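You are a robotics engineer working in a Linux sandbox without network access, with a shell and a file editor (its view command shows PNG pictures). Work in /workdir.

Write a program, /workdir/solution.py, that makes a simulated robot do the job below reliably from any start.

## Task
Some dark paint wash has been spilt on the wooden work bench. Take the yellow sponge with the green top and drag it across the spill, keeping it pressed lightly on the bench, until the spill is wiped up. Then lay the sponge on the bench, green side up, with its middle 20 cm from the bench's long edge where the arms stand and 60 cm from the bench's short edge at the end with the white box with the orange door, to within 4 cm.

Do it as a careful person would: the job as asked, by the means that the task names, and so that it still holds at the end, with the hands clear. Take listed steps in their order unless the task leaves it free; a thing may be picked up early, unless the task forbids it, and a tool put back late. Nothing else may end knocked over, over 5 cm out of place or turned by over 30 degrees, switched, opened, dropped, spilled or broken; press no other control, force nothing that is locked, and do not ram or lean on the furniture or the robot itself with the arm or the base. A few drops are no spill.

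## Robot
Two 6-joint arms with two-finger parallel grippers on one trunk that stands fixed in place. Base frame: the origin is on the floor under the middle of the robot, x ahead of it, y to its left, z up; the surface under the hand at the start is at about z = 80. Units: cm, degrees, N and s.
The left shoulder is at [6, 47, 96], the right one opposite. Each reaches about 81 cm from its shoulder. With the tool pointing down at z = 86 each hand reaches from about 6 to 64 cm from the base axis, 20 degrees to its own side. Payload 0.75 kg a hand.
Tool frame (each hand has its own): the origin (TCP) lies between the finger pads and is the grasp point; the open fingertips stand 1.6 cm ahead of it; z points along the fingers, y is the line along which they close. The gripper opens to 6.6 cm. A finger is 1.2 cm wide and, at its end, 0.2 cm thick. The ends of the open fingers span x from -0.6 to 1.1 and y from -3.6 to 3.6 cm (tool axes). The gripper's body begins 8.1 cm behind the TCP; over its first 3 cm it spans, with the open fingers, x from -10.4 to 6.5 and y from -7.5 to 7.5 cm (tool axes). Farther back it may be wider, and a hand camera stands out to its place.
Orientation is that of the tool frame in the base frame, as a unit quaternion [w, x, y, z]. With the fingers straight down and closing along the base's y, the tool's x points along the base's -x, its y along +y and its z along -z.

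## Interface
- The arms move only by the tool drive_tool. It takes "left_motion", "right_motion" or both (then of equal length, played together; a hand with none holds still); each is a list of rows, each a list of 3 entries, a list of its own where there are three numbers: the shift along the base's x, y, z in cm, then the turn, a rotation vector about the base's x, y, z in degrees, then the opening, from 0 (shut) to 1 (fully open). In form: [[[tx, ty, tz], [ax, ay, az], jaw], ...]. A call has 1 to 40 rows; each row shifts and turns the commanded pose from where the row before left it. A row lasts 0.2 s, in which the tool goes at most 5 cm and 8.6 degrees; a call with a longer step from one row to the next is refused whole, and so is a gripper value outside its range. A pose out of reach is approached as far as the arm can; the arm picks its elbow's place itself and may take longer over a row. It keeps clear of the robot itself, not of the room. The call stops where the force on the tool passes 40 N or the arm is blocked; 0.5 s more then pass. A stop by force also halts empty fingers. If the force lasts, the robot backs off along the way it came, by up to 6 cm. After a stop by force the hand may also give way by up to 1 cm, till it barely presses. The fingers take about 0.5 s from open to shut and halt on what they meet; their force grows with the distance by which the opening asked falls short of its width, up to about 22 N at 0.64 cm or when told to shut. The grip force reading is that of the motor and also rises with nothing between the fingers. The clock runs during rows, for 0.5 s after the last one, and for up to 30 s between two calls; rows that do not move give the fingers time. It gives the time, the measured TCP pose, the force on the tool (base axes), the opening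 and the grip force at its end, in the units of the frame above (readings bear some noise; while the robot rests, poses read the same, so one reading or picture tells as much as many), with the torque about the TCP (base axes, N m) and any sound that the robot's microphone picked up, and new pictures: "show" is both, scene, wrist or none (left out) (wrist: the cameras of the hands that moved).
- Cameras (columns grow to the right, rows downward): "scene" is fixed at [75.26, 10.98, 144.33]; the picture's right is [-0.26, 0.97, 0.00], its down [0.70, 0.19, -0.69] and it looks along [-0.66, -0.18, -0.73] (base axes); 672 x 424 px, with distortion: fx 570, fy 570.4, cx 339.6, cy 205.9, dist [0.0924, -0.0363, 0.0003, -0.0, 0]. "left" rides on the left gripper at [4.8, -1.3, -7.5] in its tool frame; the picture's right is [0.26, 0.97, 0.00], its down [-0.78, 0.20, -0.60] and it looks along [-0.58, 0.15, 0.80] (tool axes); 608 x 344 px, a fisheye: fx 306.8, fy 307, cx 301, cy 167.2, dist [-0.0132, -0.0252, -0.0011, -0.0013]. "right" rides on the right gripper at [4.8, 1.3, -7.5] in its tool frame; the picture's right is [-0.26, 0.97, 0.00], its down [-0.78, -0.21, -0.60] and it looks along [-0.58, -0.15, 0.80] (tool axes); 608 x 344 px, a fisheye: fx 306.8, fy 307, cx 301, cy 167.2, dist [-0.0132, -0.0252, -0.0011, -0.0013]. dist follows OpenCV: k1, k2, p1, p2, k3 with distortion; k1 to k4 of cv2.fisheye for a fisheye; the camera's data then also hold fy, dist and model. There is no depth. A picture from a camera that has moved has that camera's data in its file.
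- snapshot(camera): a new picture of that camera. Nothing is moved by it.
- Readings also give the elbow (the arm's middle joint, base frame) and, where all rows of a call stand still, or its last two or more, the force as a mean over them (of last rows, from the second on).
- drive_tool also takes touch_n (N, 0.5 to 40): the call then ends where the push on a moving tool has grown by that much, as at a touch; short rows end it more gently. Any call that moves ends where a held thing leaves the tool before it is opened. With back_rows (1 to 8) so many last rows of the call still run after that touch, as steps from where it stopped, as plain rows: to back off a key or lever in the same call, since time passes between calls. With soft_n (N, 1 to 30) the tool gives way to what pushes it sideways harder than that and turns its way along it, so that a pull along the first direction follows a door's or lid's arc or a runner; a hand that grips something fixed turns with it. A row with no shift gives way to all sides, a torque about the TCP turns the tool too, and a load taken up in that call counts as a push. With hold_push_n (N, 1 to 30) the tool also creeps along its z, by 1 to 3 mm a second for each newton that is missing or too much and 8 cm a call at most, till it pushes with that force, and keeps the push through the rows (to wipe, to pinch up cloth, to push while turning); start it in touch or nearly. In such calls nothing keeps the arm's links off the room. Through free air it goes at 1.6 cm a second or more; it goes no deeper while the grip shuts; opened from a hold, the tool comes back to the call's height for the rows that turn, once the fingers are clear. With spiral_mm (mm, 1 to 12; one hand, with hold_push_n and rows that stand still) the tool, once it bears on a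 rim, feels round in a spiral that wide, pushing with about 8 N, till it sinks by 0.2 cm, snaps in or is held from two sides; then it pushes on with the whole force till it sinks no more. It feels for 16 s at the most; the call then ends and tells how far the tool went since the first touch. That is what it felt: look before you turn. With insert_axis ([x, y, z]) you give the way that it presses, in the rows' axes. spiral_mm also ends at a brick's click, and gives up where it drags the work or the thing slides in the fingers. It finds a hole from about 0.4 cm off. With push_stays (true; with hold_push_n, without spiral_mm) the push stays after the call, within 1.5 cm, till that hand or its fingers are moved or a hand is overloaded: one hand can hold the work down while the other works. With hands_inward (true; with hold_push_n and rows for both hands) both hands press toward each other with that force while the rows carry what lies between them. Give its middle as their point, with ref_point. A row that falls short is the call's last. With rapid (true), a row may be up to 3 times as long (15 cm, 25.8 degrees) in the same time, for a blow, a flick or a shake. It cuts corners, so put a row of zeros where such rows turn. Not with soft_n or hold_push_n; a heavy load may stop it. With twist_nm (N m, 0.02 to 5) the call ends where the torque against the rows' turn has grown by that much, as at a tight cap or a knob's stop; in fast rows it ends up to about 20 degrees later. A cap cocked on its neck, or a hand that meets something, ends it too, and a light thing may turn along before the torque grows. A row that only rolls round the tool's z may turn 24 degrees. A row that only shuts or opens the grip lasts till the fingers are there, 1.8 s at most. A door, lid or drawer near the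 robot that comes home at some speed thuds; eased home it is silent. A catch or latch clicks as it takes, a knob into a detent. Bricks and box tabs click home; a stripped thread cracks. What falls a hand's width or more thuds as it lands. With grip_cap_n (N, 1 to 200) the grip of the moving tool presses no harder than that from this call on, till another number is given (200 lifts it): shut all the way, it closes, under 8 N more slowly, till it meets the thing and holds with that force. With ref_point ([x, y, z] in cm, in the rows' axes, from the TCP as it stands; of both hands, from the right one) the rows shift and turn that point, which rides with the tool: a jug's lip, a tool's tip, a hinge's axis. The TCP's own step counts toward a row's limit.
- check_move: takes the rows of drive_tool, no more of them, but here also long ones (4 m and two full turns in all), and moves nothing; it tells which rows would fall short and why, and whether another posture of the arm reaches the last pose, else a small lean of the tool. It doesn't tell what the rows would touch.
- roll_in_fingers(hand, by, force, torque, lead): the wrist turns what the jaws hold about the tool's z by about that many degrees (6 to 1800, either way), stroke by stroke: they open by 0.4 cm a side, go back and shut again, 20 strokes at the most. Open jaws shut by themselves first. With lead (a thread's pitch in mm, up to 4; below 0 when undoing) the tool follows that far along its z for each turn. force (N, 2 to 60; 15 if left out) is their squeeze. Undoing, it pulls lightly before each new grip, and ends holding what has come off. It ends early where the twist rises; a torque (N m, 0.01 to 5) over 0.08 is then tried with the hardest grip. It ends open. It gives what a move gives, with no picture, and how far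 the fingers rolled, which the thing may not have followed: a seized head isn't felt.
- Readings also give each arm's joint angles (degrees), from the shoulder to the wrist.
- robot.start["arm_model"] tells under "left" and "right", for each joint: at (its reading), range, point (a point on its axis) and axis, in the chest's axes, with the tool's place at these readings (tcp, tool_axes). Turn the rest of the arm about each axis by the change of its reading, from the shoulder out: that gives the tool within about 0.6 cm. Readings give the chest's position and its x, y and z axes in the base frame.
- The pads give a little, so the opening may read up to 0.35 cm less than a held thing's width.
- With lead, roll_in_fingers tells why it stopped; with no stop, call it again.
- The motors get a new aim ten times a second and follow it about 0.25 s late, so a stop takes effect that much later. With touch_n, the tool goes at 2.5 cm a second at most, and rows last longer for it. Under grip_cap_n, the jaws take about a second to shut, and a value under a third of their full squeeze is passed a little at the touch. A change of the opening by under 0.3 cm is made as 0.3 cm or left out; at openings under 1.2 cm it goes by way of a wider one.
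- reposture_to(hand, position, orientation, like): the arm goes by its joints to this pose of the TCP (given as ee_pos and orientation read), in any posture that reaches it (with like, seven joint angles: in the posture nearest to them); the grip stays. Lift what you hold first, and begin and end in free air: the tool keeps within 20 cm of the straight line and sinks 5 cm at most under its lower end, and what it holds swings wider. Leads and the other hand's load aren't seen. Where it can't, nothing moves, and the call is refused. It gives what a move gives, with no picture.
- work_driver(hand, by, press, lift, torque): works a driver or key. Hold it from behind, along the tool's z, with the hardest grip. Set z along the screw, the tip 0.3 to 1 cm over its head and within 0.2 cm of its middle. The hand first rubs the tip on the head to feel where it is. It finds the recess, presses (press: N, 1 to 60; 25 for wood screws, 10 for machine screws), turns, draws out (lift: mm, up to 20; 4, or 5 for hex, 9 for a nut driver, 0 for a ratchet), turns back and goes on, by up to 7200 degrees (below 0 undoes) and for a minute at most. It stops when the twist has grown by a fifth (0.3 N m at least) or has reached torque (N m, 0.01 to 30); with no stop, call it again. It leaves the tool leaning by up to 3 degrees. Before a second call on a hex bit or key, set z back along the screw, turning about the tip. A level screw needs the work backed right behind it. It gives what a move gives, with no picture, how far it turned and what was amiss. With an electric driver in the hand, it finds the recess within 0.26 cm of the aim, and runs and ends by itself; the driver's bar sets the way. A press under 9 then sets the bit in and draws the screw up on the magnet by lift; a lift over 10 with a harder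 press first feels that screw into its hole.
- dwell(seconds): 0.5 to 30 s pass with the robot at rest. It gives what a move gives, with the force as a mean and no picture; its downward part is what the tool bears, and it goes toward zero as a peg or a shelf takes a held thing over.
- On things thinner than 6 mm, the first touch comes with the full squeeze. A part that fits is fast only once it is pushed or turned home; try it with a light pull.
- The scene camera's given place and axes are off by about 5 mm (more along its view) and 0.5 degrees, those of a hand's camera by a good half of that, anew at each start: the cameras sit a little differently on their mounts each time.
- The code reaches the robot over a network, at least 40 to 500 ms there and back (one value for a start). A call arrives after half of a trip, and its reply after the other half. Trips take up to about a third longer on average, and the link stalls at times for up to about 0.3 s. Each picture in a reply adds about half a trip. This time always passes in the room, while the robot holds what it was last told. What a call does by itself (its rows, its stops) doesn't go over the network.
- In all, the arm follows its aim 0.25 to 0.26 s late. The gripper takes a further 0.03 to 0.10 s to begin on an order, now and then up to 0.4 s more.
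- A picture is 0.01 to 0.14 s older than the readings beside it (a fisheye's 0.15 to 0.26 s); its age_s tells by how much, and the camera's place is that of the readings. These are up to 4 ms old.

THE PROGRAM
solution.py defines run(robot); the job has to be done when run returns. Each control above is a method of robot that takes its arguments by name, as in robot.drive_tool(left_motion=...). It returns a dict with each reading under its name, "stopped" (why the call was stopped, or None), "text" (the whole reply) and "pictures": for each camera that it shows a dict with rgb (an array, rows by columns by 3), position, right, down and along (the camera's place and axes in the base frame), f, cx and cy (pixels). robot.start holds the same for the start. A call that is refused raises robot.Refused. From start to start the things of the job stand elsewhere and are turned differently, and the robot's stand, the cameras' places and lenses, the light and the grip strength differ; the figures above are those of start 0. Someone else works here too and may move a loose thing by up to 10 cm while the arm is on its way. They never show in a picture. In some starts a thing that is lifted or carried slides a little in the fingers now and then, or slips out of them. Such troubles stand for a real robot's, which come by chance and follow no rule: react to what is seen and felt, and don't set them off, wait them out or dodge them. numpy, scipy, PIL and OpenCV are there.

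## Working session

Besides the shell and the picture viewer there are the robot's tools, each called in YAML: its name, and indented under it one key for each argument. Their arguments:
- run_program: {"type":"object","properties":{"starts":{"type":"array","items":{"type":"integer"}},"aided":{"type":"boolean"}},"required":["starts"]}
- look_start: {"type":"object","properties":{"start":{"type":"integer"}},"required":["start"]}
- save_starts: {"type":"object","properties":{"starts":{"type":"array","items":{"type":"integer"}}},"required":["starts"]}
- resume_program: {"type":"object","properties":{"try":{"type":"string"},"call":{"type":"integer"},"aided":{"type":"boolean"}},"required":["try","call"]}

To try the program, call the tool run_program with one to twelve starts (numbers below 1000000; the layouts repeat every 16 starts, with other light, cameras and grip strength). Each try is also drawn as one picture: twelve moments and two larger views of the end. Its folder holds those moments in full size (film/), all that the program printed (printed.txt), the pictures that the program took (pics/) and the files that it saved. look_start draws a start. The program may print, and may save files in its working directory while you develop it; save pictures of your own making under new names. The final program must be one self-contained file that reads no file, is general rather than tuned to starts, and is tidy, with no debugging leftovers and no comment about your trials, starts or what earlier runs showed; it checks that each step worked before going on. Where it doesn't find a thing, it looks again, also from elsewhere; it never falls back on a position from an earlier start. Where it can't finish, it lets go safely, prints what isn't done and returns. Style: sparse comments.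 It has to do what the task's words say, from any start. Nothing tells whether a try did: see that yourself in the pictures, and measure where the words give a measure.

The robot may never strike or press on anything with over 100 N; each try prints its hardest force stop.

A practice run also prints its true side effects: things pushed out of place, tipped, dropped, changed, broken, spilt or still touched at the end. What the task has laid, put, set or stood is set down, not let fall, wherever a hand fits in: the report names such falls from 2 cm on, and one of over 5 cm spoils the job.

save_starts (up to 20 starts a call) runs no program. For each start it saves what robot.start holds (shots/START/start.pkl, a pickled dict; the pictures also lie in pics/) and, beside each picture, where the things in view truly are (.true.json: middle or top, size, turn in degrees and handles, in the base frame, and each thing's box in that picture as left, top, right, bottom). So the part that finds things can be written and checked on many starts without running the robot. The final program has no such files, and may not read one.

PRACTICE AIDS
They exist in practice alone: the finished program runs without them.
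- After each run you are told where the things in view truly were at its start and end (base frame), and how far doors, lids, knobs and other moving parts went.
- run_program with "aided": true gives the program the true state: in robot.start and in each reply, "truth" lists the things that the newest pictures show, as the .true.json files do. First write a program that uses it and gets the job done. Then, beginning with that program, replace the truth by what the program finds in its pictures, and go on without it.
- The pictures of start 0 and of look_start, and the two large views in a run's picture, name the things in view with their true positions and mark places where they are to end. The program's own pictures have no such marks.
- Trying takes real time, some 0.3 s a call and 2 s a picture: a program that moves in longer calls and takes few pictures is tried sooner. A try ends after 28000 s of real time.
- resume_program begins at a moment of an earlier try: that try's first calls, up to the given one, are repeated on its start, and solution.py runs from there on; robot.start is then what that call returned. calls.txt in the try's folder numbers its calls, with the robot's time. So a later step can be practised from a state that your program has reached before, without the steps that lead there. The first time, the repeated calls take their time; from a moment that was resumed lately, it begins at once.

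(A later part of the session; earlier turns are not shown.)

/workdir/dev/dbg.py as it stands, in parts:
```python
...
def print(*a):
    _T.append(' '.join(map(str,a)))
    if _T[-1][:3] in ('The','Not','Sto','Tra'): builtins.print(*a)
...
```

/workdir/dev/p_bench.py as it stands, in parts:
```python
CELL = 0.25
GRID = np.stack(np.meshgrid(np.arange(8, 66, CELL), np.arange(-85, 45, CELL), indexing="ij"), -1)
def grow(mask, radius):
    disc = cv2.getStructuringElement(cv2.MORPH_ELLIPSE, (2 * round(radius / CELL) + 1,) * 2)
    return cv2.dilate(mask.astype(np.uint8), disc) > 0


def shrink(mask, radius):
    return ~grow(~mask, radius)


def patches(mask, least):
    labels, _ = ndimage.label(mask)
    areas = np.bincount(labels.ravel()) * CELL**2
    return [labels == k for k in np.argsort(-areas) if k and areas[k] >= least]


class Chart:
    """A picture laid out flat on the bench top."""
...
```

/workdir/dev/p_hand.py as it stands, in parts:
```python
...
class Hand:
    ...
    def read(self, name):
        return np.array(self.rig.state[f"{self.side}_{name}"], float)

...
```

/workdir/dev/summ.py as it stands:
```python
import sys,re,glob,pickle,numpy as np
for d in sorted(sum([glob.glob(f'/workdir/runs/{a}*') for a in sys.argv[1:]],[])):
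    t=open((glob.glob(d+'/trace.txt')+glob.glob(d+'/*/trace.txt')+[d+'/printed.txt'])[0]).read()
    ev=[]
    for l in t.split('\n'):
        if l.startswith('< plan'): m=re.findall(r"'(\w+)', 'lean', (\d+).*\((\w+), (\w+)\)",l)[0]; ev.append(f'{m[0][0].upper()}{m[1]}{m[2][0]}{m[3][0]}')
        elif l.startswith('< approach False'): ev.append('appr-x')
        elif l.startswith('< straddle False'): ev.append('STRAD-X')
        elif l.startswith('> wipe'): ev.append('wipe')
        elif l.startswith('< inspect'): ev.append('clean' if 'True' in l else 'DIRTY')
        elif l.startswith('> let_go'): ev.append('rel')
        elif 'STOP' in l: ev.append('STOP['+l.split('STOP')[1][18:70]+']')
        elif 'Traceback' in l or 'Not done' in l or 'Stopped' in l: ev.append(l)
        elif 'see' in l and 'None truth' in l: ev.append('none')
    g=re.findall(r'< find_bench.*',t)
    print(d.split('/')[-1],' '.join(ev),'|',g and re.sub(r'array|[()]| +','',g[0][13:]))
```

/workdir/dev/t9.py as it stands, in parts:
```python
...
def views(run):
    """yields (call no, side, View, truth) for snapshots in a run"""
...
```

```bash
cd /workdir; sed -n 70,200p runs/021_start49/trace.txt | cut -c1-170; ls runs/021_start49
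```

```text
    #51 62s lP d [ 2.08 -3.99  0.  ] p [43.98 -0.02 83.43] [-56.5  22.8   2.7] F [-13.6, 19.8, 6.5] g 2.86 30.7 
    #52 63s lP d [-0.67 -0.55  0.  ] p [43.8  -0.24 83.43] [-56.4  22.8   3.1] F [-9.0, 17.6, 6.3] g 2.86 31.6 
    #53 66s lP d [-11.34  -7.36   0.  ] p [32.67 -7.84 83.25] [-56.2  23.2   3. ] F [-5.6, 22.1, 6.0] g 2.86 31.9 
    #54 67s l  d [0.  0.  1.5] p [31.99 -7.84 83.37] [-56.3  21.7   3. ] F [-7.2, 18.3, -0.7] g 2.86 32.1 
    #55 68s l  d [0.   0.   1.38] p [31.78 -7.63 83.45] [-56.5  20.7   3.2] F [-2.5, 8.2, -5.0] g 2.86 31.3 
    #56 69s l  d [0.  0.  1.3] p [31.7  -7.48 83.82] [-56.6  19.7   3.3] F [-1.3, 2.7, -9.2] g 2.86 31.5 
    #57 70s l  d [0.   0.   0.93] p [31.7  -7.57 84.71] [-56.6  19.7   3.3] F [-1.5, 1.8, -9.3] g 2.86 31.3 
    #58 70s l  d [ 0.   0.  -0.8] p [31.77 -7.78 84.81] [-56.6  20.3   3.2] F [6.6, -14.4, -3.3] g 2.86 31.3 
    #59 74s l  d [ 5.73 24.15 -0.06] p [37.34 15.86 86.01] [-44.4  22.2   2.4] F [11.4, -13.0, -4.7] g 2.86 31.3 
    #60 74s l  d [ 0.16  0.51 -1.26] p [37.61 16.31 85.69] [-44.3  23.2   2.9] F [4.7, -7.6, 2.4] g 2.86 31.1 
    #61 75s l  d [-0.11  0.06 -0.94] p [37.62 16.37 85.39] [-43.7  22.9   2.7] F [0.1, 0.9, 5.2] g 2.86 31.0 
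< wipe None
> inspect at #61
    #63 77s r  d [ 1.95 30.97 -1.53] p [31.28 -7.47 98.73] [54.8 -0.3  0. ] F [-9.3, -15.1, -5.0] g 6.59 0.1 
    #65 80s r  d [ -2.28 -30.53   1.27] p [ 29.23 -37.3  100.14] [ 0.6 -0.2 -0.3] F [11.2, 4.8, 1.8] g 6.59 0.0 
< inspect (False, np.float64(72.4375))
    #66 82s l  d [-8.86 -7.2  -0.52] p [28.81  9.8  84.44] [-58.7  21.3   3. ] F [-6.3, 13.2, 1.2] g 2.86 31.0 
> release at #66
    #67 84s lP d [0. 0. 0.] p [28.96  9.33 83.44] [-58.8  22.    2.9] F [-1.3, 4.2, 10.7] g 2.86 31.5 
    #68 87s lP d [0. 0. 0.] p [28.96  9.3  83.43] [-58.8  22.1   2.8] F [-1.3, 3.1, 10.0] g 2.86 31.3 
> let_go at #68
    #69 87s l  d [0. 0. 1.] p [28.91  9.36 83.47] [-58.7  21.6   2.8] F [1.5, -1.1, -2.9] g 2.86 31.6 
    #70 89s l  d [0. 0. 0.] p [28.81  9.55 83.4 ] [-59.1  21.    3. ] F [-0.9, 0.0, -2.1] g 6.55 0.0 
    #72 91s l  d [0.  0.  1.5] p [28.51 10.07 83.68] [-59.2  19.2   3. ] F [-0.1, 1.1, -10.2] g 6.55 0.0 
    #73 92s l  d [0.   0.   1.22] p [28.56  9.96 84.87] [-59.4  19.2   3.1] F [0.3, 1.1, -9.7] g 6.55 0.0 
  #74 see hand ([29.01, 9.29], 121.0, -0.12, [-1.2, 3.2]) truth ([29.3, 9.6, 81.6], -52.0, 0)
    #75 93s l  d [0.   0.   1.43] p [28.56  9.92 86.31] [-59.4  19.2   3.1] F [-1.0, 1.1, -10.7] g 6.55 0.0 
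  #76 see hand ([29.01, 9.29], 121.0, -0.08, [-1.3, 3.2]) truth ([29.3, 9.6, 81.6], -52.0, 0)
    #77 95s l  d [0.   0.   5.99] p [28.64  9.66 92.32] [-59.4  19.2   3.1] F [-1.4, 0.1, -10.6] g 6.55 0.0 
< let_go None
< release None
    #78 97s l  d [ 0.36 28.34  7.68] p [ 29.05  37.5  101.04] [-0.6  1.1  1. ] F [1.8, -1.1, -9.1] g 6.55 0.1 
  #79 see scene ([28.03, 10.06], 127.2, -0.01, [-0.0, -0.0]) truth ([29.3, 9.6, 81.6], -52.0, 0)
> plan at #79
< plan ('left', 'lean', 20, 'low', -1, 'yaw', -53, (True, True))
> approach at #79
    #80 100s l  d [ -2.53 -25.4   -8.13] p [26.58 12.97 93.49] [-51.8  20.6  -1.3] F [-6.5, 11.7, -0.3] g 6.55 0.0 
    #81 101s l  d [-0.06 -0.87 -0.58] p [26.5  11.97 92.88] [-53.   20.3  -0. ] F [-5.1, 12.4, -0.1] g 6.55 0.0 
  #82 see hand ([28.86, 8.9], 121.2, 0.09, [-1.7, 3.3]) truth ([29.3, 9.6, 81.6], -52.0, 0)
  follow True toes [-3.85  2.76] [8.28 7.85] dyaw -5.9
    #83 102s l  d [ 0.64 -3.28 -4.31] p [27.12  8.57 88.63] [-59.3  20.1  17.3] F [-3.8, 14.4, -0.4] g 6.55 0.0 
  #84 see hand ([29.05, 8.75], 120.0, 0.33, [-2.5, 3.8]) truth ([29.4, 8.7, 81.6], -53.0, 0)
  follow True toes [-4.62  1.87] [3.34 4.85] dyaw -0.7
    #85 103s l  d [ 0.74 -0.52 -2.29] p [27.63  8.03 86.32] [-60.3  19.3  18.4] F [-5.9, 13.8, 3.5] g 6.55 0.0 
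  #86 see hand ([29.67, 2.91], 120.5, 0.52, [-1.4, 2.4]) truth ([30.3, 3.7, 81.6], -52.0, 0)
  follow False toes [-1.95  4.5 ] [1.15 2.84] dyaw 0.9
< approach False
    #87 104s l  d [0.   0.   5.98] p [27.69  8.04 90.5 ] [-60.9  18.   18.8] F [-0.1, 0.6, -9.8] g 6.55 0.1 
    #88 105s l  d [0.  0.  1.8] p [27.71  7.95 92.3 ] [-60.9  18.   18.8] F [-0.6, 0.2, -9.7] g 6.55 0.1 
  #89 see hand ([29.57, 3.02], 121.5, -0.38, [-2.2, 2.2]) truth ([30.3, 3.7, 81.6], -52.0, 0)
> plan at #89
< plan ('left', 'lean', 20, 'low', -1, 'yaw', -58, (True, True))
> approach at #89
    #90 106s l  d [ 0.57 -2.75  0.99] p [28.33  5.16 94.94] [-57.6  20.8   3.3] F [-7.0, 14.3, -1.8] g 6.55 0.1 
    #91 107s l  d [-0.05  0.04 -1.65] p [28.38  5.03 93.64] [-58.7  19.4   2.5] F [-3.5, 3.4, 4.1] g 6.55 0.0 
  #92 see hand ([30.16, 2.85], 122.0, 0.43, [-2.8, 2.5]) truth ([30.3, 3.7, 81.6], -52.0, 0)
  follow True toes [-3.72  2.94] [9.22 9.09] dyaw 0.7
    #93 108s l  d [ 0.06 -2.41 -5.4 ] p [28.45  2.93 87.83] [-58.1  18.8  17.3] F [-5.1, 16.8, 0.0] g 6.55 0.2 
    #94 109s l  d [-0.01 -0.31  0.41] p [28.52  2.58 88.26] [-58.3  18.9  17.8] F [-4.9, 17.7, 0.2] g 6.55 0.1 
  #95 see hand ([30.13, 2.98], 121.6, -0.06, [-2.6, 2.5]) truth ([30.3, 3.7, 81.6], -52.0, 0)
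  follow True toes [-4.39  2.07] [2.53 4.16] dyaw -0.4
    #96 110s l  d [ 0.44 -0.33 -1.54] p [28.7   2.31 86.72] [-58.9  18.6  17.8] F [-6.1, 16.0, 2.2] g 6.55 0.1 
    #97 111s l  d [ 0.26 -0.06  0.  ] p [29.06  2.12 86.75] [-58.9  19.3  17.6] F [-3.1, 7.5, 3.2] g 6.55 0.0 
  #98 see hand ([30.28, 2.96], 121.7, 0.02, [-2.4, 2.5]) truth ([30.3, 3.7, 81.6], -52.0, 0)
  follow True toes [-4.3   2.16] [1.1  2.72] dyaw 0.3
< approach True
> straddle at #98
    #99 112s l  d [ 0.22  0.21 -1.9 ] p [29.35  1.99 85.13] [-58.6  19.3  17.5] F [-1.8, 5.1, 2.9] g 6.55 0.1 
  #100 see hand ([30.22, 3.13], 122.1, 0.34, [-3.5, 2.2]) truth ([30.3, 3.7, 81.6], -52.0, 0)
  follow True toes [-4.16  2.3 ] [-0.19  1.42] dyaw 0.4
    #101 114s l  d [-0.12  0.5  -0.61] p [29.3   2.47 84.55] [-58.   19.1  17.7] F [0.4, -5.9, 5.9] g 6.55 0.0 
  #102 see hand ([30.12, 3.28], 121.8, 0.11, [-2.7, 2.3]) truth ([30.3, 3.7, 81.6], -52.0, 0)
  follow True toes [-3.93  2.52] [-1.02  0.61] dyaw -0.4
    #103 115s l  d [0.5  0.6  0.14] p [29.8   3.17 84.02] [-58.6  18.4  17.4] F [2.7, -11.0, 1.8] g 6.55 0.0 
    #104 116s l  d [0.55 0.24 0.11] p [30.22  3.44 83.75] [-58.9  18.4  16.6] F [3.4, -14.8, -0.8] g 6.55 0.2 
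    #105 117s l  d [ 0.52  0.21 -0.06] p [30.59  3.65 83.52] [-58.3  18.7  12.6] F [3.0, -14.7, -0.1] g 6.55 0.1 
    #106 118s l  d [ 0.53  0.24 -0.07] p [30.94  3.81 83.53] [-58.1  18.8   8.4] F [2.5, -13.0, -0.4] g 6.55 0.2 
    #107 119s l  d [ 0.46  0.25 -0.07] p [31.33  3.94 83.59] [-58.3  19.3   4.5] F [2.5, -11.4, 0.5] g 6.55 0.1 
  #108 see hand ([31.73, 4.12], 120.9, 0.48, [4.1, -6.8]) truth ([31.6, 4.2, 81.7], -53.0, 11)
  follow False toes [-1.92  4.74] [-1.27 -1.16] dyaw 0.0
< straddle False
> let_go at #108
    #109 120s l  d [0. 0. 1.] p [31.46  4.23 84.06] [-58.1  19.    4.4] F [-0.1, -4.1, -4.5] g 6.55 0.0 
    #110 122s l  d [0. 0. 0.] p [31.49  4.28 84.18] [-58.1  18.9   4.5] F [0.2, -1.7, -4.6] g 6.55 0.3 
    #112 123s l  d [0.  0.  1.5] p [31.43  4.62 84.75] [-58.   17.9   4.6] F [-0.6, 1.7, -9.8] g 6.55 0.1 
    #113 124s l  d [0.   0.   0.93] p [31.46  4.55 85.71] [-58.   17.9   4.6] F [-1.6, 1.7, -10.9] g 6.55 0.0 
  #114 see hand ([31.77, 4.39], 120.0, -0.14, [-1.6, 2.9]) truth ([31.9, 4.8, 81.6], -54.0, 0)
    #115 125s l  d [0.   0.   1.37] p [31.51  4.49 87.1 ] [-58.   17.8   4.7] F [-1.1, 0.0, -9.7] g 6.55 0.1 
  #116 see hand ([31.85, 4.24], 120.3, -0.08, [-2.8, 2.7]) truth ([31.9, 4.8, 81.6], -54.0, 0)
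    #117 127s l  d [0.  0.  5.2] p [31.68  4.34 92.21] [-58.   17.9   4.6] F [-1.1, 0.3, -9.0] g 6.55 0.0 
< let_go None
    #118 129s l  d [-2.68 33.66  7.79] p [ 29.57  37.36 102.31] [0.  2.3 0.3] F [12.4, -5.9, 3.8] g 6.55 0.0 
  #119 see scene ([30.67, 5.16], 126.0, 0.01, [-0.1, -0.0]) truth ([31.9, 4.8, 81.6], -54.0, 0)
> plan at #119
< plan ('left', 'lean', 30, 'low', -1, 'yaw', -54, (True, True))
> approach at #119
    #120 132s l  d [ -1.42 -28.68  -9.42] p [27.72  9.67 92.78] [-53.7  29.7  -0.6] F [-5.9, 13.0, -0.3] g 6.55 0.0 
    #121 133s l  d [ 0.43 -0.99  0.11] p [28.09  8.45 92.86] [-54.2  30.2   0.2] F [-5.5, 13.1, -2.1] g 6.55 0.1 
  #122 see hand ([31.37, 3.88], 120.2, 0.03, [-1.7, 4.0]) truth ([31.9, 4.8, 81.6], -54.0, 0)
  follow True toes [-3.93  2.68] [8.23 7.77] dyaw -5.6
    #123 134s l  d [ 1.2  -4.13 -4.24] p [29.41  4.32 88.73] [-59.9  30.4  17.5] F [-4.0, 14.4, 0.5] g 6.55 0.2 
  #124 see hand ([31.52, 3.83], 119.4, 0.21, [-3.1, 4.0]) truth ([31.9, 4.8, 81.6], -54.0, 0)
  follow True toes [-4.47  2.02] [3.36 4.85] dyaw -0.6
    #125 136s l  d [ 0.78 -0.92 -2.3 ] p [30.13  3.53 86.32] [-60.8  29.4  19.4] F [-5.4, 13.8, 2.6] g 6.55 0.0 
  #126 see hand ([31.59, 4.03], 120.0, 0.3, [-3.2, 2.9]) truth ([31.9, 4.8, 81.6], -54.0, 0)
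  follow True toes [-4.32  2.13] [0.96 2.62] dyaw 0.5
< approach True
> straddle at #126
    #127 137s l  d [ 0.3   0.15 -1.78] p [30.4   3.23 84.92] [-60.1  30.   18.8] F [-2.3, 1.6, 5.8] g 6.55 0.0 
  #128 see hand ([31.51, 4.14], 120.1, 0.0, [-2.9, 2.8]) truth ([31.9, 4.8, 81.6], -54.0, 0)
  follow True toes [-4.23  2.22] [-0.73  0.92] dyaw -0.1
    #129 139s l  d [ 0.65  0.97 -0.08] p [31.06  3.93 84.6 ] [-60.4  29.   18.8] F [1.6, -5.4, 0.3] g 6.55 0.0 
    #130 140s l  d [0.54 0.59 0.09] p [31.48  4.72 83.96] [-60.6  28.3  17.5] F [3.6, -11.1, -3.1] g 6.55 0.1 
    #131 141s l  d [ 0.52  0.03 -0.06] p [31.98  4.81 83.69] [-59.7  29.   13.6] F [4.5, -13.4, -2.8] g 6.55 0.5 
    #132 142s l  d [ 0.4   0.16 -0.07] p [32.26  5.08 83.61] [-60.6  28.4   9.4] F [0.2, -3.2, -2.0] g 6.55 0.3 
    #133 143s l  d [ 0.41  0.06 -0.07] p [32.75  5.06 83.74] [-59.7  29.6   5.4] F [3.3, -8.4, 1.6] g 6.55 0.7 
  #134 see hand ([33.29, 5.13], 120.3, 0.31, [4.2, -6.9]) truth ([33.3, 5.3, 81.7], -54.0, 12)
  follow False toes [-1.77  4.89] [-1.2  -1.09] dyaw -0.3
< straddle False
> let_go at #134
    #135 144s l  d [0. 0. 1.] p [32.69  5.23 84.04] [-59.8  29.    5.3] F [0.9, -2.6, -6.4] g 6.55 0.0 
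    #136 145s l  d [0. 0. 0.] p [32.7   5.24 84.09] [-59.8  29.    5.3] F [1.8, -2.9, -6.4] g 6.55 0.3 
    #138 146s l  d [0.  0.  1.5] p [32.55  5.57 84.82] [-59.5  28.1   5.2] F [-1.9, 1.6, -10.2] g 6.55 0.1 
    #139 148s l  d [0.   0.   0.77] p [32.56  5.45 85.69] [-59.6  28.1   5.1] F [-0.8, 0.5, -9.9] g 6.55 0.2 
  #140 see hand ([32.85, 5.18], 118.9, -0.13, [-1.5, 3.6]) truth ([33.2, 5.5, 81.6], -55.0, 0)
    #141 149s l  d [0.  0.  1.3] p [32.61  5.43 87.  ] [-59.5  28.1   5.3] F [-0.3, 0.6, -10.6] g 6.55 0.0 
  #142 see hand ([32.96, 5.01], 119.2, -0.17, [-2.4, 3.6]) truth ([33.2, 5.5, 81.6], -55.0, 0)
    #143 151s l  d [0.  0.  5.3] p [32.7   5.24 92.12] [-59.6  27.9   5.1] F [-0.2, 1.2, -9.3] g 6.55 0.0 
< let_go None
    #144 153s l  d [-3.7  32.76  7.88] p [ 29.55  37.36 101.97] [0.4 2.2 0.8] F [10.5, -5.1, 0.6] g 6.55 0.0 
  #145 see scene ([31.96, 5.9], 124.5, -0.0, [-0.1, -0.0]) truth ([33.2, 5.5, 81.6], -55.0, 0)
calls.txt
film
film.png
log.pkl
pics
printed.txt
solution.py
trace.txt
```

```bash
cd /workdir; grep -n -E "^(<|>) (wipe|inspect|shut|plan|straddle)" runs/021_start49/trace.txt | cut -c1-150; cat dev/t16.py; cat dev/pic.py
```

```text
17:> plan at #11
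18:< plan ('left', 'lean', 20, 'low', -1, 'yaw', -113, (True, True))
32:> straddle at #19
46:< straddle True
47:> shut at #29
49:< shut (None, 'ahead 0.06 lean 19.8 rest 82.75')
50:> wipe at #31
81:< wipe None
82:> inspect at #61
85:< inspect (False, np.float64(72.4375))
103:> plan at #79
104:< plan ('left', 'lean', 20, 'low', -1, 'yaw', -53, (True, True))
120:> plan at #89
121:< plan ('left', 'lean', 20, 'low', -1, 'yaw', -58, (True, True))
136:> straddle at #98
150:< straddle False
163:> plan at #119
164:< plan ('left', 'lean', 30, 'low', -1, 'yaw', -54, (True, True))
177:> straddle at #126
188:< straddle False
201:> plan at #145
202:< plan ('left', 'lean', 20, 'low', -1, 'yaw', -56, (True, True))
215:> straddle at #152
229:< straddle False
253:> plan at #185
254:< plan ('left', 'lean', 30, 'low', -1, 'yaw', -56, (True, True))
267:> straddle at #192
287:< straddle False
300:> plan at #217
301:< plan ('left', 'lean', 10, 'low', -1, 'yaw', -56, (True, True))
314:> straddle at #224
331:< straddle True
332:> shut at #236
334:< shut (None, 'ahead -0.45 lean 9.7 rest 82.74')
335:> wipe at #238
360:< wipe None
361:> inspect at #262
364:< inspect (False, np.float64(106.3125))
384:> plan at #282
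385:< plan ('left', 'lean', 10, 'low', -1, 'yaw', -51, (True, True))
398:> straddle at #289
412:< straddle True
413:> shut at #299
415:< shut (None, 'ahead -0.42 lean 9.6 rest 82.93')
416:> wipe at #301
446:< wipe None
447:> inspect at #330
450:< inspect (False, np.float64(127.875))
469:> plan at #349
470:< plan ('left', 'lean', 10, 'low', -1, 'yaw', -51, (True, True))
484:> straddle at #357
495:< straddle True
496:> shut at #365
498:< shut (None, 'ahead -0.44 lean 9.8 rest 83.22')
499:> wipe at #367
539:< wipe None
540:> inspect at #406
543:< inspect (True, np.float64(127.875))
import sys; exec(open('dev/t9.py').read().split("if __name__")[0])
# t16.py RUN spillcall call...
run=sys.argv[1]; V={n:v for n,side,v,tr in views(run) if n}
zone=(GRID[...,0]>23)&(GRID[...,1]>-45)
spill=Chart(V[int(sys.argv[2])]).spill(zone)[0]; c0=np.round((GRID[spill].mean(0)-GRID[0,0])/CELL).astype(int)
L=[];M=[]
for n in map(int,sys.argv[2:]):
    v=V[n]; c=Chart(v); clean,left=c.remains(grow(spill,3.5))
    px=v.project(np.dstack([GRID,np.full(GRID.shape[:2],BENCH_Z)])).astype(np.float32)
    im=cv2.remap(v.rgb[...,::-1].copy(),px,None,cv2.INTER_LINEAR); raw=im.copy(); im[~c.bare]//=3
    im[c.paint]=(255,128,0); im[left]=(0,0,255); im[spill^ndimage.binary_erosion(spill)]=(255,0,255)
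    print(n,'clean',clean[spill].mean(),'left',left.sum()*CELL**2)
    for a,T in ((raw,L),(im,M)):
        a=cv2.resize(a[c0[0]-45:c0[0]+45,c0[1]-45:c0[1]+45],None,fx=3,fy=3,interpolation=cv2.INTER_NEAREST); cv2.putText(a,f'{n}',(5,16),0,0.5,(0,0,255),1); T.append(a)
cv2.imwrite('dev/m.jpg',np.vstack([np.hstack(L),np.hstack(M)]))
# pic.py run cols scale call...   (pictures by call number)
import sys,pickle,glob,cv2,numpy as np
log=pickle.load(open(glob.glob(f'/workdir/runs/{sys.argv[1]}*/log.pkl')[0],'rb')); cols,sc=int(sys.argv[2]),float(sys.argv[3]); L=[]
for n in sys.argv[4:]:
    for side,p in log[int(n)][2]['pictures'].items():
        im=np.pad(p['rgb'][...,::-1],((0,424-p['rgb'].shape[0]),(0,672-p['rgb'].shape[1]),(0,0))); im=cv2.resize(im,None,fx=sc,fy=sc,interpolation=cv2.INTER_AREA)
        cv2.putText(im,f'{n} {side}',(5,16),0,0.55,(0,0,255),2); L.append(im)
while len(L)%cols: L.append(0*L[0])
cv2.imwrite('/workdir/dev/m.jpg',np.vstack([np.hstack(L[i:i+cols]) for i in range(0,len(L),cols)]),[cv2.IMWRITE_JPEG_QUALITY,92])
```

View /workdir/runs/021_start49/film.png

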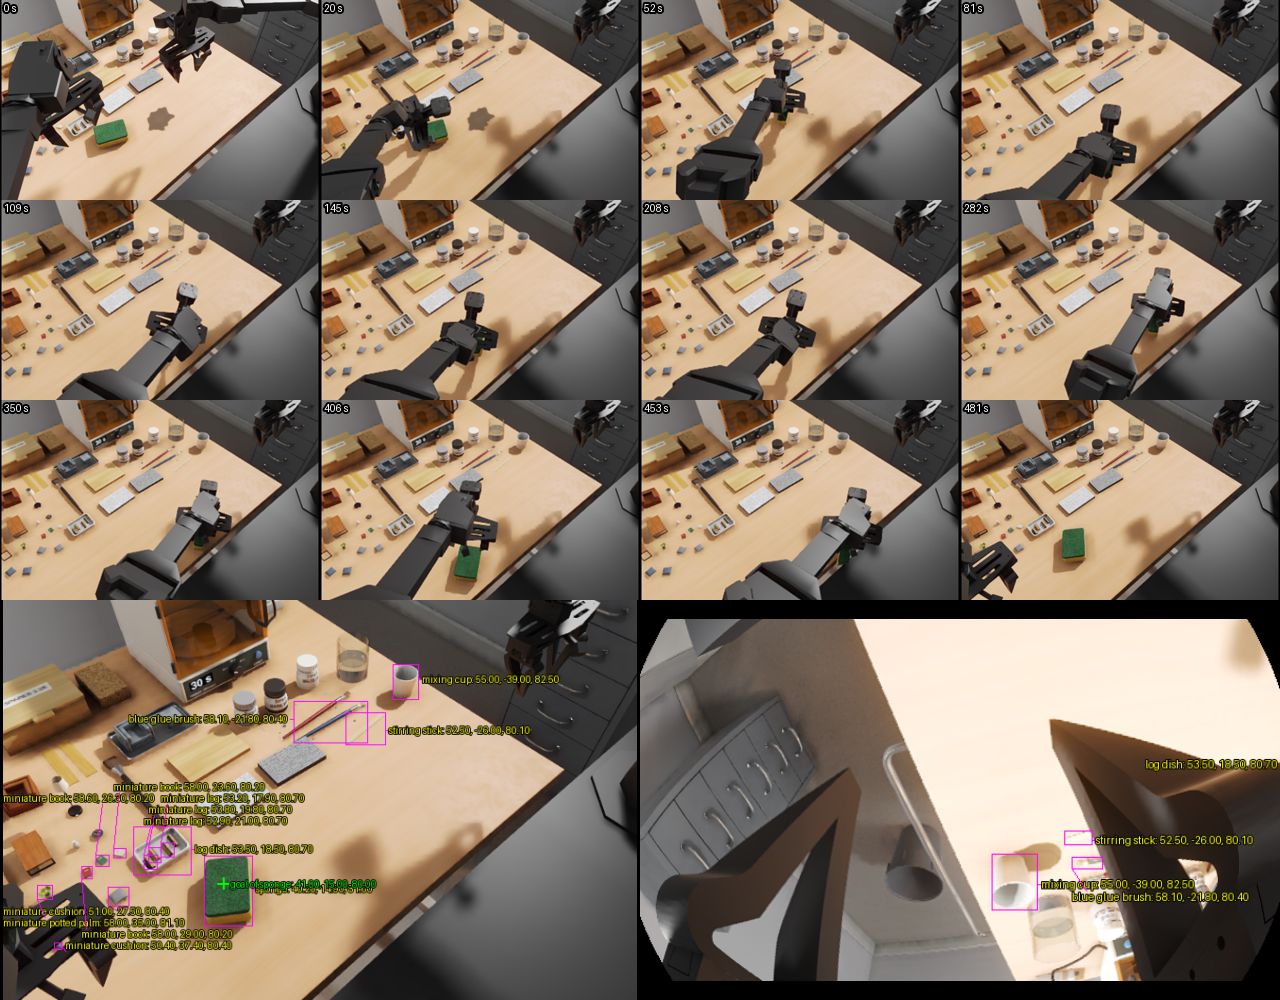

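```bash
cd /workdir; python dev/t16.py 021_start49 10 62 64 263 265 331 333 407 409 2>&1 | tail -12; sed -n 361,364p runs/021_start49/trace.txt | cut -c1-120;  sed -n 447,450p runs/021_start49/trace.txt | cut -c1-120
```

```text
10 clean 0.001141552511415525 left 55.1875
62 clean 1.0 left 4.75
64 clean 1.0 left 0.0
263 clean 1.0 left 7.4375
265 clean 1.0 left 0.0
331 clean 1.0 left 5.0
333 clean 1.0 left 0.0
407 clean 1.0 left 1.3125
409 clean 1.0 left 0.0
> inspect at #262
    #264 290s r  d [ 0.87 30.42 -1.3 ] p [29.9  -7.57 98.7 ] [56.1  0.1  0.5] F [-8.6, -13.7, -4.9] g 6.59 0.2 
    #266 292s r  d [ -0.9  -30.43   1.3 ] p [ 29.18 -37.25 100.07] [ 0.9 -0.3 -0.2] F [11.1, 4.9, 0.1] g 6.59 0.1 
< inspect (False, np.float64(106.3125))
> inspect at #330
    #332 388s r  d [-1.22 29.92 -1.28] p [27.84 -8.1  98.75] [58.2 -0.   0. ] F [-7.8, -13.3, -4.8] g 6.59 0.1 
    #334 390s r  d [  1.16 -29.9    1.25] p [ 29.07 -37.28  99.99] [ 0.9 -0.1 -0.3] F [10.9, 5.5, 0.5] g 6.59 0.0 
< inspect (False, np.float64(127.875))
```

View /workdir/dev/m.jpg

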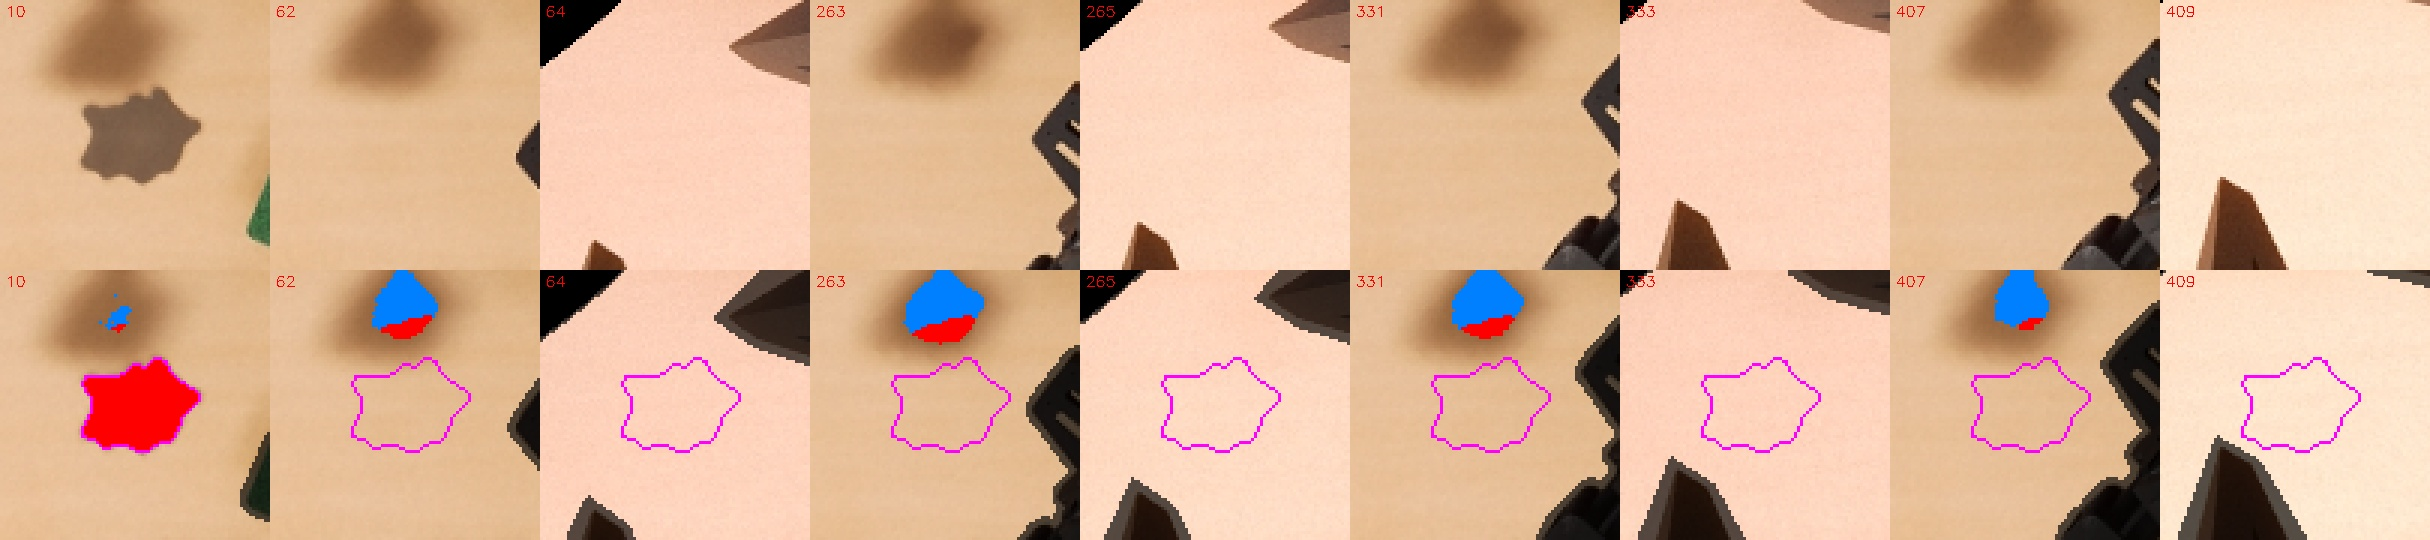

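```bash
cd /workdir; ls runs | sed 's/_.*//' | sort | uniq -c | tr '\n' ' '; echo; grep -l "< inspect (False" runs/*/trace.txt; grep -c "< inspect" runs/*/trace.txt | grep -v ":0" | wc -l; cat dev/t9.py | head -40
```

```text
      1 002       1 003       1 006       1 007       1 008       1 009       2 010       8 011       8 012      12 013       1 014      12 015       1 016      12 017       1 018       1 019       1 020      12 021 
runs/013_start25/trace.txt
runs/021_start49/trace.txt
53
import sys,pickle; sys.path.insert(0,'dev')
for f in ('p_cam','p_sponge','p_hand','p_bench'): exec(open(f'dev/{f}.py').read())
np.set_printoptions(precision=2,suppress=True,linewidth=200)
def views(run):
    """yields (call no, side, View, truth) for snapshots in a run"""
    import glob
    log=pickle.load(open((glob.glob(f'runs/{run}/log.pkl')+glob.glob(f'runs/{run}*/log.pkl'))[0],'rb'))
    st=log[0][2]; mounts={'left':[],'right':[]}
    for n,(name,kw,r) in enumerate(log):
        if name in('drive_tool',): st=r
        for side,p in (r.get('pictures') or {}).items():
            tr=[t for t in r.get('truth') or [] if t['name']=='sponge']
            tr=tr and tr[0]
            if side=='scene': yield n,side,View(p),tr; continue
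            rot=Rot.from_quat(np.roll(st[side+'_orientation'],-1)); pos=np.array(st[side+'_ee_pos']); gap=st[side+'_finger_gap']
            v=View(p,(pos,rot,gap))
            if gap>6.55 and len(mounts[side])<7:
                m=find_mount_error(v,pos,rot)
                if m is not None: mounts[side].append(m)
            if mounts[side]: v.pos+=rot.apply(np.median(mounts[side],0))
            yield n,side,v,tr
if __name__=='__main__':
    src=open('dev/p_sponge.py').read().replace("    if misfit(best.x) > 0.35","    print('   best',best.x,'misfit %.2f'%misfit(best.x),straight.sum(0),len(points),[round(f.cost/len(points),2) for f in fits]); DBG.append((points,errors(best.x)))\n    if misfit(best.x) > 0.35").replace("    if not blobs or","    print('   blobs',[(round(a),c) for a,_,c in blobs])\n    if not blobs or")
    DBG=[]; exec(src)
    L=[]
    for n,side,v,tr in views(sys.argv[1]):
        if n in map(int,sys.argv[2:]):
            print(n,side,tr and (tr['centre'],tr['yaw'])); DBG.clear(); s=find_sponge(v,8.0); print('  ',s)
            im=v.rgb[...,::-1].copy(); g=green_mask(v.rgb); im[g^ndimage.binary_erosion(g)]=(255,0,255)
            if DBG:
                for p,e in zip(*DBG[0]): cv2.circle(im,tuple(np.round(p).astype(int).tolist()),2,(0,0,255) if abs(e)>2.5 else (255,255,0),-1)
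            L.append(im)
    while len(L)%2: L.append(0*L[0])
    cv2.imwrite('dev/m.jpg',np.vstack([np.hstack(L[i:i+2]) for i in range(0,len(L),2)]))
```

```bash
cd /workdir; cat > dev/t18.py <<'E'
import sys,glob,re; exec(open('dev/t9.py').read().split("if __name__")[0])
from multiprocessing import Pool
def one(d):
    run=d.split('/')[1]; out=[]
    try: tr=open(d+'/trace.txt').read()
    except: return out
    V=[(n,side,v) for n,side,v,t in views(run) if n and side=='scene']
    zone=(GRID[...,0]>23)&(GRID[...,0]<48)&(GRID[...,1]>-40)&(GRID[...,1]<30)
    for n,side,v in V:
        c=Chart(v)
        for p in patches(c.paint&zone,0.3):
            if not c.bare[grow(p,0.25)].all(): continue
            inner=p&~shrink(p,0.5); outer=grow(p,0.75)&~grow(p,0.25)&c.bare
            r,g,b=np.median(c.ratio[p],0)
            out.append((run,n,round(p.sum()*CELL**2,1),GRID[p].mean(0).round().tolist(),round(float(np.median(c.ratio[inner][:,1])/np.median(c.ratio[outer][:,1])),2),round(float(r),2),round(float(b/r),2)))
    return out
with Pool(8) as P: R=sum(P.map(one,sorted(glob.glob('runs/01[357]_*')+glob.glob('runs/021_*'))),[])
pickle.dump(R,open('dev/t18.pkl','wb'))
big=[x for x in R if x[2]>25]; print('big',len(big),np.percentile([x[4] for x in big],[0,50,90,100]))
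small=[x for x in R if x[2]<=25]; print(len(small),np.histogram([x[4] for x in small],np.arange(0.5,1.06,0.05))[0])
for x in R:
    if (x[2]>25 and x[4]>0.8) or (x[2]<=25 and x[2]>1.5 and x[4]<0.9): print(x)
E
nproc; time python dev/t18.py | head -70
```

```text
2
big 128 [0.57 0.63 0.7  0.87]
109 [ 0  1  7  2 16 28 18 14 10 13  0]
('013_start11', 9, np.float64(2.7), [30.0, 17.0], 0.86, 0.59, 0.54)
('013_start11', 10, np.float64(2.5), [30.0, 17.0], 0.87, 0.59, 0.53)
('013_start11', 11, np.float64(2.6), [30.0, 17.0], 0.86, 0.59, 0.54)
('013_start11', 61, np.float64(8.7), [41.0, 11.0], 0.76, 0.56, 0.53)
('013_start11', 77, np.float64(2.4), [45.0, 11.0], 0.83, 0.58, 0.52)
('013_start18', 77, np.float64(3.1), [44.0, 19.0], 0.83, 0.58, 0.55)
('013_start19', 88, np.float64(3.0), [42.0, 11.0], 0.83, 0.57, 0.51)
('013_start22', 9, np.float64(8.0), [25.0, 28.0], 0.78, 0.52, 0.49)
('013_start22', 10, np.float64(8.1), [25.0, 28.0], 0.8, 0.52, 0.5)
('013_start22', 11, np.float64(8.1), [25.0, 28.0], 0.8, 0.52, 0.5)
('013_start22', 60, np.float64(2.1), [33.0, 21.0], 0.8, 0.58, 0.58)
('013_start25', 197, np.float64(2.8), [44.0, 14.0], 0.65, 0.54, 0.45)
('015_start25', 62, np.float64(5.8), [47.0, -1.0], 0.67, 0.56, 0.47)
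('015_start25', 62, np.float64(4.2), [42.0, 1.0], 0.79, 0.54, 0.45)
('015_start25', 132, np.float64(2.7), [44.0, 13.0], 0.65, 0.54, 0.44)
('015_start27', 78, np.float64(3.2), [31.0, 5.0], 0.61, 0.57, 0.52)
('015_start27', 142, np.float64(3.2), [30.0, 5.0], 0.61, 0.57, 0.52)
('015_start27', 218, np.float64(2.6), [31.0, 5.0], 0.63, 0.57, 0.53)
('015_start27', 245, np.float64(2.8), [32.0, 6.0], 0.6, 0.57, 0.51)
('015_start29', 9, np.float64(4.9), [31.0, 16.0], 0.77, 0.56, 0.55)
('015_start29', 10, np.float64(6.6), [31.0, 16.0], 0.79, 0.55, 0.56)
('015_start29', 11, np.float64(6.4), [31.0, 16.0], 0.79, 0.55, 0.56)
('015_start29', 87, np.float64(4.4), [34.0, 13.0], 0.83, 0.57, 0.58)
('015_start32', 118, np.float64(3.1), [40.0, -27.0], 0.83, 0.58, 0.53)
('015_start33', 9, np.float64(1.6), [46.0, 19.0], 0.78, 0.57, 0.49)
('015_start33', 10, np.float64(1.7), [46.0, 19.0], 0.78, 0.57, 0.51)
('015_start33', 11, np.float64(1.8), [46.0, 18.0], 0.77, 0.56, 0.51)
('015_start33', 61, np.float64(2.9), [40.0, 18.0], 0.89, 0.6, 0.57)
('015_start33', 77, np.float64(2.1), [43.0, 19.0], 0.8, 0.57, 0.5)
('017_start25', 79, np.float64(4.0), [44.0, 12.0], 0.63, 0.54, 0.44)
('017_start27', 86, np.float64(2.8), [42.0, 12.0], 0.83, 0.57, 0.51)
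('017_start36', 82, np.float64(17.9), [39.0, -27.0], 0.64, 0.58, 0.61)
('017_start39', 57, np.float64(22.5), [44.0, -30.0], 0.86, 0.54, 0.54)
('017_start39', 76, np.float64(7.2), [45.0, 7.0], 0.82, 0.56, 0.54)
('021_start36', 61, np.float64(22.5), [39.0, -27.0], 0.73, 0.56, 0.56)
('021_start36', 81, np.float64(9.5), [39.0, 8.0], 0.75, 0.51, 0.52)
('021_start43', 86, np.float64(4.6), [37.0, 13.0], 0.84, 0.57, 0.54)
('021_start44', 80, np.float64(4.0), [43.0, 12.0], 0.76, 0.57, 0.53)
('021_start45', 11, np.float64(2.4), [39.0, 14.0], 0.81, 0.57, 0.51)
('021_start45', 12, np.float64(2.4), [39.0, 14.0], 0.8, 0.57, 0.51)
('021_start45', 13, np.float64(2.6), [39.0, 14.0], 0.81, 0.57, 0.51)
('021_start45', 78, np.float64(3.6), [43.0, 10.0], 0.77, 0.57, 0.51)
('021_start46', 59, np.float64(4.9), [38.0, 12.0], 0.88, 0.59, 0.56)
('021_start49', 263, np.float64(28.2), [29.0, -2.0], 0.84, 0.59, 0.64)
('021_start49', 331, np.float64(25.4), [29.0, -2.0], 0.87, 0.61, 0.64)
('021_start49', 407, np.float64(22.8), [28.0, -2.0], 0.89, 0.63, 0.65)
('021_start52', 10, np.float64(1.9), [32.0, 8.0], 0.74, 0.56, 0.48)
('021_start52', 11, np.float64(1.9), [32.0, 8.0], 0.74, 0.56, 0.48)
('021_start52', 12, np.float64(1.9), [32.0, 8.0], 0.74, 0.56, 0.48)
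('021_start53', 9, np.float64(7.3), [36.0, 8.0], 0.76, 0.53, 0.49)
('021_start53', 10, np.float64(7.3), [36.0, 8.0], 0.76, 0.53, 0.48)
('021_start53', 14, np.float64(7.4), [36.0, 8.0], 0.75, 0.52, 0.48)
('021_start53', 89, np.float64(1.9), [45.0, 13.0], 0.85, 0.57, 0.48)
real	0m19.990s
user	0m28.399s
sys	0m10.460s
```

```bash
cd /workdir; for r in 013 015 017; do python dev/summ.py $r | cut -d'|' -f1; done
```

```text
013_start11 L30TT wipe clean rel 
013_start13 L30TT wipe clean rel 
013_start16 R30TT wipe clean rel 
013_start17 L25TT appr-x none L25TT wipe clean rel 
013_start18 L25TT wipe clean rel 
013_start19 L30TT appr-x L30TT wipe clean rel 
013_start20 R30TT wipe clean rel 
013_start21 L30TT appr-x L30TT wipe clean rel 
013_start22 L20TT wipe clean rel 
013_start23 R30TT wipe clean rel 
013_start24 L30TT appr-x none L30TT wipe rel L30TT STRAD-X rel none none none none none none none none none Stopped: the sponge wasn't found lying green side up. Not done: the spill isn't wiped up. Not done: the sponge isn't laid at its place. 
013_start25 L30TT wipe DIRTY rel none R30TT wipe rel R30TT wipe clean rel 
015_start24 L30TT wipe clean rel 
015_start25 L30TT wipe STOP[(left hand): the force on the tool passed its limit ] rel R30TT wipe clean rel 
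015_start26 R30TT wipe clean rel 
015_start27 L30TT wipe DIRTY rel L30TT wipe DIRTY rel L30TT appr-x L30TT wipe DIRTY rel L30TT STRAD-X rel R30TT wipe clean rel 
015_start28 L30TT appr-x L30TT wipe clean rel 
015_start29 L30TT appr-x L30TT wipe clean rel 
015_start30 L30TT wipe clean rel 
015_start31 L30TT wipe clean rel 
015_start32 R30TT none STRAD-X rel R30TT none STRAD-X rel R20TT wipe clean rel 
015_start33 L25TT wipe clean rel 
015_start34 L25TT wipe clean rel 
015_start35 L30TT wipe clean rel 
017_start25 L30TT appr-x L30TT wipe clean rel 
017_start27 L30TT appr-x L30TT wipe clean rel 
017_start28 L30TT wipe clean rel 
017_start31 L30TT wipe clean rel 
017_start32 R30TT wipe clean rel 
017_start36 R30TT STRAD-X rel R20TT wipe clean rel none none none none none none none none none none none none none Stopped: the sponge wasn't found lying green side up. Not done: the sponge isn't laid at its place. 
017_start37 L30TT appr-x L30TT wipe clean rel 
017_start38 L25TT wipe clean rel 
017_start39 R30TT wipe clean rel 
017_start40 L30TT wipe clean rel 
017_start41 L30TT appr-x none L30TT wipe clean rel 
017_start42 R25TT wipe clean rel 
```

```bash
cd /workdir; cat > dev/t19.py <<'E'
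import sys,glob,re; exec(open('dev/t9.py').read().split("if __name__")[0])
R=pickle.load(open('dev/t18.pkl','rb'))
print('scene big b/r',np.sort([x[6] for x in R if x[2]>25])[[0,1,2,3,4,5,6,10,60,-1]]); print('scene small b/r',np.sort([x[6] for x in R if x[2]<=25])[-12:])
from multiprocessing import Pool
def one(d):
    run=d.split('/')[1]; out=[]
    try: tr=open(d+'/trace.txt').read()
    except: return out
    m=re.search(r'< find_spill \(array\(\[\s*([-\d.]+)\s*,\s*([-\d.]+)',tr); c0=np.array(m.groups(),float)
    w=int(re.search(r'> wipe at #(\d+)',tr).group(1)); insp=[int(k)+j for k in re.findall(r'> inspect at #(\d+)',tr) for j in (3,4)]
    V=[(n,side,v) for n,side,v,t in views(run) if side!='scene' and ((n<w and v.hand[0][2]>91) or n in insp)]
    zone=np.linalg.norm(GRID-c0,axis=-1)<10
    for n,side,v in V:
        c=Chart(v)
        for p in patches(c.paint&zone,0.3):
            if not c.bare[grow(p,0.25)].all(): continue
            r,g,b=np.median(c.ratio[p],0)
            out.append((run,n,side,n<w,float(round(p.sum()*CELL**2,1)),(GRID[p].mean(0)-c0).round().tolist(),round(float(r),2),round(float(b/r),2)))
    return out
with Pool(2) as P: R=sum(P.map(one,sorted(glob.glob('runs/01[357]_*')+glob.glob('runs/021_*'))),[])
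print('hand big b/r',np.sort([x[7] for x in R if x[4]>20 and x[3]]))
for x in R:
    if not x[3]: print(x)
E
time python dev/t19.py
```

```text
scene big b/r [0.64 0.64 0.81 0.81 0.81 0.83 0.83 0.83 0.85 1.02]
scene small b/r [0.66 0.66 0.66 0.66 0.66 0.67 0.67 0.67 0.96 0.97 0.97 0.97]
hand big b/r [0.77 0.79 0.8  0.8  0.81 0.82 0.82 0.82 0.82 0.82 0.83 0.83 0.83 0.83 0.83 0.83 0.83 0.83 0.83 0.83 0.83 0.84 0.84 0.84 0.84 0.84 0.84 0.84 0.85 0.85 0.85 0.86 0.86 0.87 0.87 0.87 0.88 0.89 0.89
 0.89 0.89 0.9  0.9  0.9  0.91 0.91 0.92 0.93 0.93 0.93 0.93 0.94 0.94 0.95 0.95 0.96 0.96 1.01 1.01 1.03]
('013_start20', 61, 'left', False, 0.3, [-0.0, -9.0], 0.73, 0.8)
real	0m18.420s
user	0m28.077s
sys	0m7.996s
```

```bash
cd /workdir; python - <<'E'
import glob,re,pickle
R=pickle.load(open('dev/t18.pkl','rb'))
print([x for x in R if x[2]<=25 and x[6]>0.9])
for f in sorted(glob.glob('runs/0*/trace.txt')):
    t=open(f).read()
    if '> shut' not in t: continue
    t=t[:t.index('> straddle')]
    P=[tuple(map(float,m)) for m in re.findall(r'truth \(\[([-\d.]+), ([-\d.]+), [-\d.]+\], ([-\d.]+)',t)]
    if P and (abs(P[0][0]-P[-1][0])+abs(P[0][1]-P[-1][1])>1): print(f[5:-10],P[0],P[-1])
S=[]
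import json
for f in glob.glob('shots/*/pics/*scene*.true.json'):
    d=json.load(open(f)); d=d if isinstance(d,list) else d.get('things',d)
    for t in d:
        if t['name']=='sponge': S.append((*t['centre'][:2],t['yaw']))
print(len(S),sorted(S)[-12:])
E
```

```text
[('015_start29', 9, np.float64(1.0), [48.0, 22.0], 0.71, 0.65, 0.97), ('015_start29', 10, np.float64(1.0), [48.0, 22.0], 0.71, 0.64, 0.97), ('015_start29', 11, np.float64(1.0), [48.0, 22.0], 0.7, 0.64, 0.97), ('015_start29', 87, np.float64(1.0), [48.0, 22.0], 0.71, 0.64, 0.96)]
012_start10 (28.7, 5.8, 12.0) (30.7, 11.0, 13.0)
013_start17 (44.0, 13.4, -113.0) (40.7, 19.0, -116.0)
013_start19 (37.5, 16.8, -11.0) (33.0, 21.7, -9.0)
013_start21 (39.2, 5.1, 52.0) (34.4, -1.7, 49.0)
013_start24 (45.3, 21.7, 99.0) (46.2, 28.2, 99.0)
015_start28 (41.0, 13.0, -26.0) (44.5, 17.2, -25.0)
015_start29 (36.6, 12.4, -44.0) (42.0, 9.3, -47.0)
017_start27 (29.4, 13.6, -8.0) (34.3, 19.5, -7.0)
017_start37 (39.2, 5.1, 52.0) (32.2, -0.2, 52.0)
017_start41 (26.7, 18.0, -158.0) (26.6, 11.4, -159.0)
021_start43 (29.4, 13.6, -8.0) (26.1, 5.8, -10.0)
021_start48 (39.5, 5.1, 42.0) (36.5, 13.3, 42.0)
021_start50 (41.4, 17.6, -86.0) (41.1, 11.2, -86.0)
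021_start53 (39.2, 5.1, 52.0) (34.4, -1.3, 49.0)
56 [(41.4, 17.6, -86.0), (41.4, 17.6, -86.0), (44.0, 10.3, -164.0), (44.0, 10.3, -164.0), (44.0, 10.3, -164.0), (44.0, 13.4, -113.0), (44.0, 13.4, -113.0), (44.0, 13.4, -113.0), (44.0, 13.4, -113.0), (45.3, 21.7, 99.0), (45.3, 21.7, 99.0), (45.3, 21.7, 99.0)]
```

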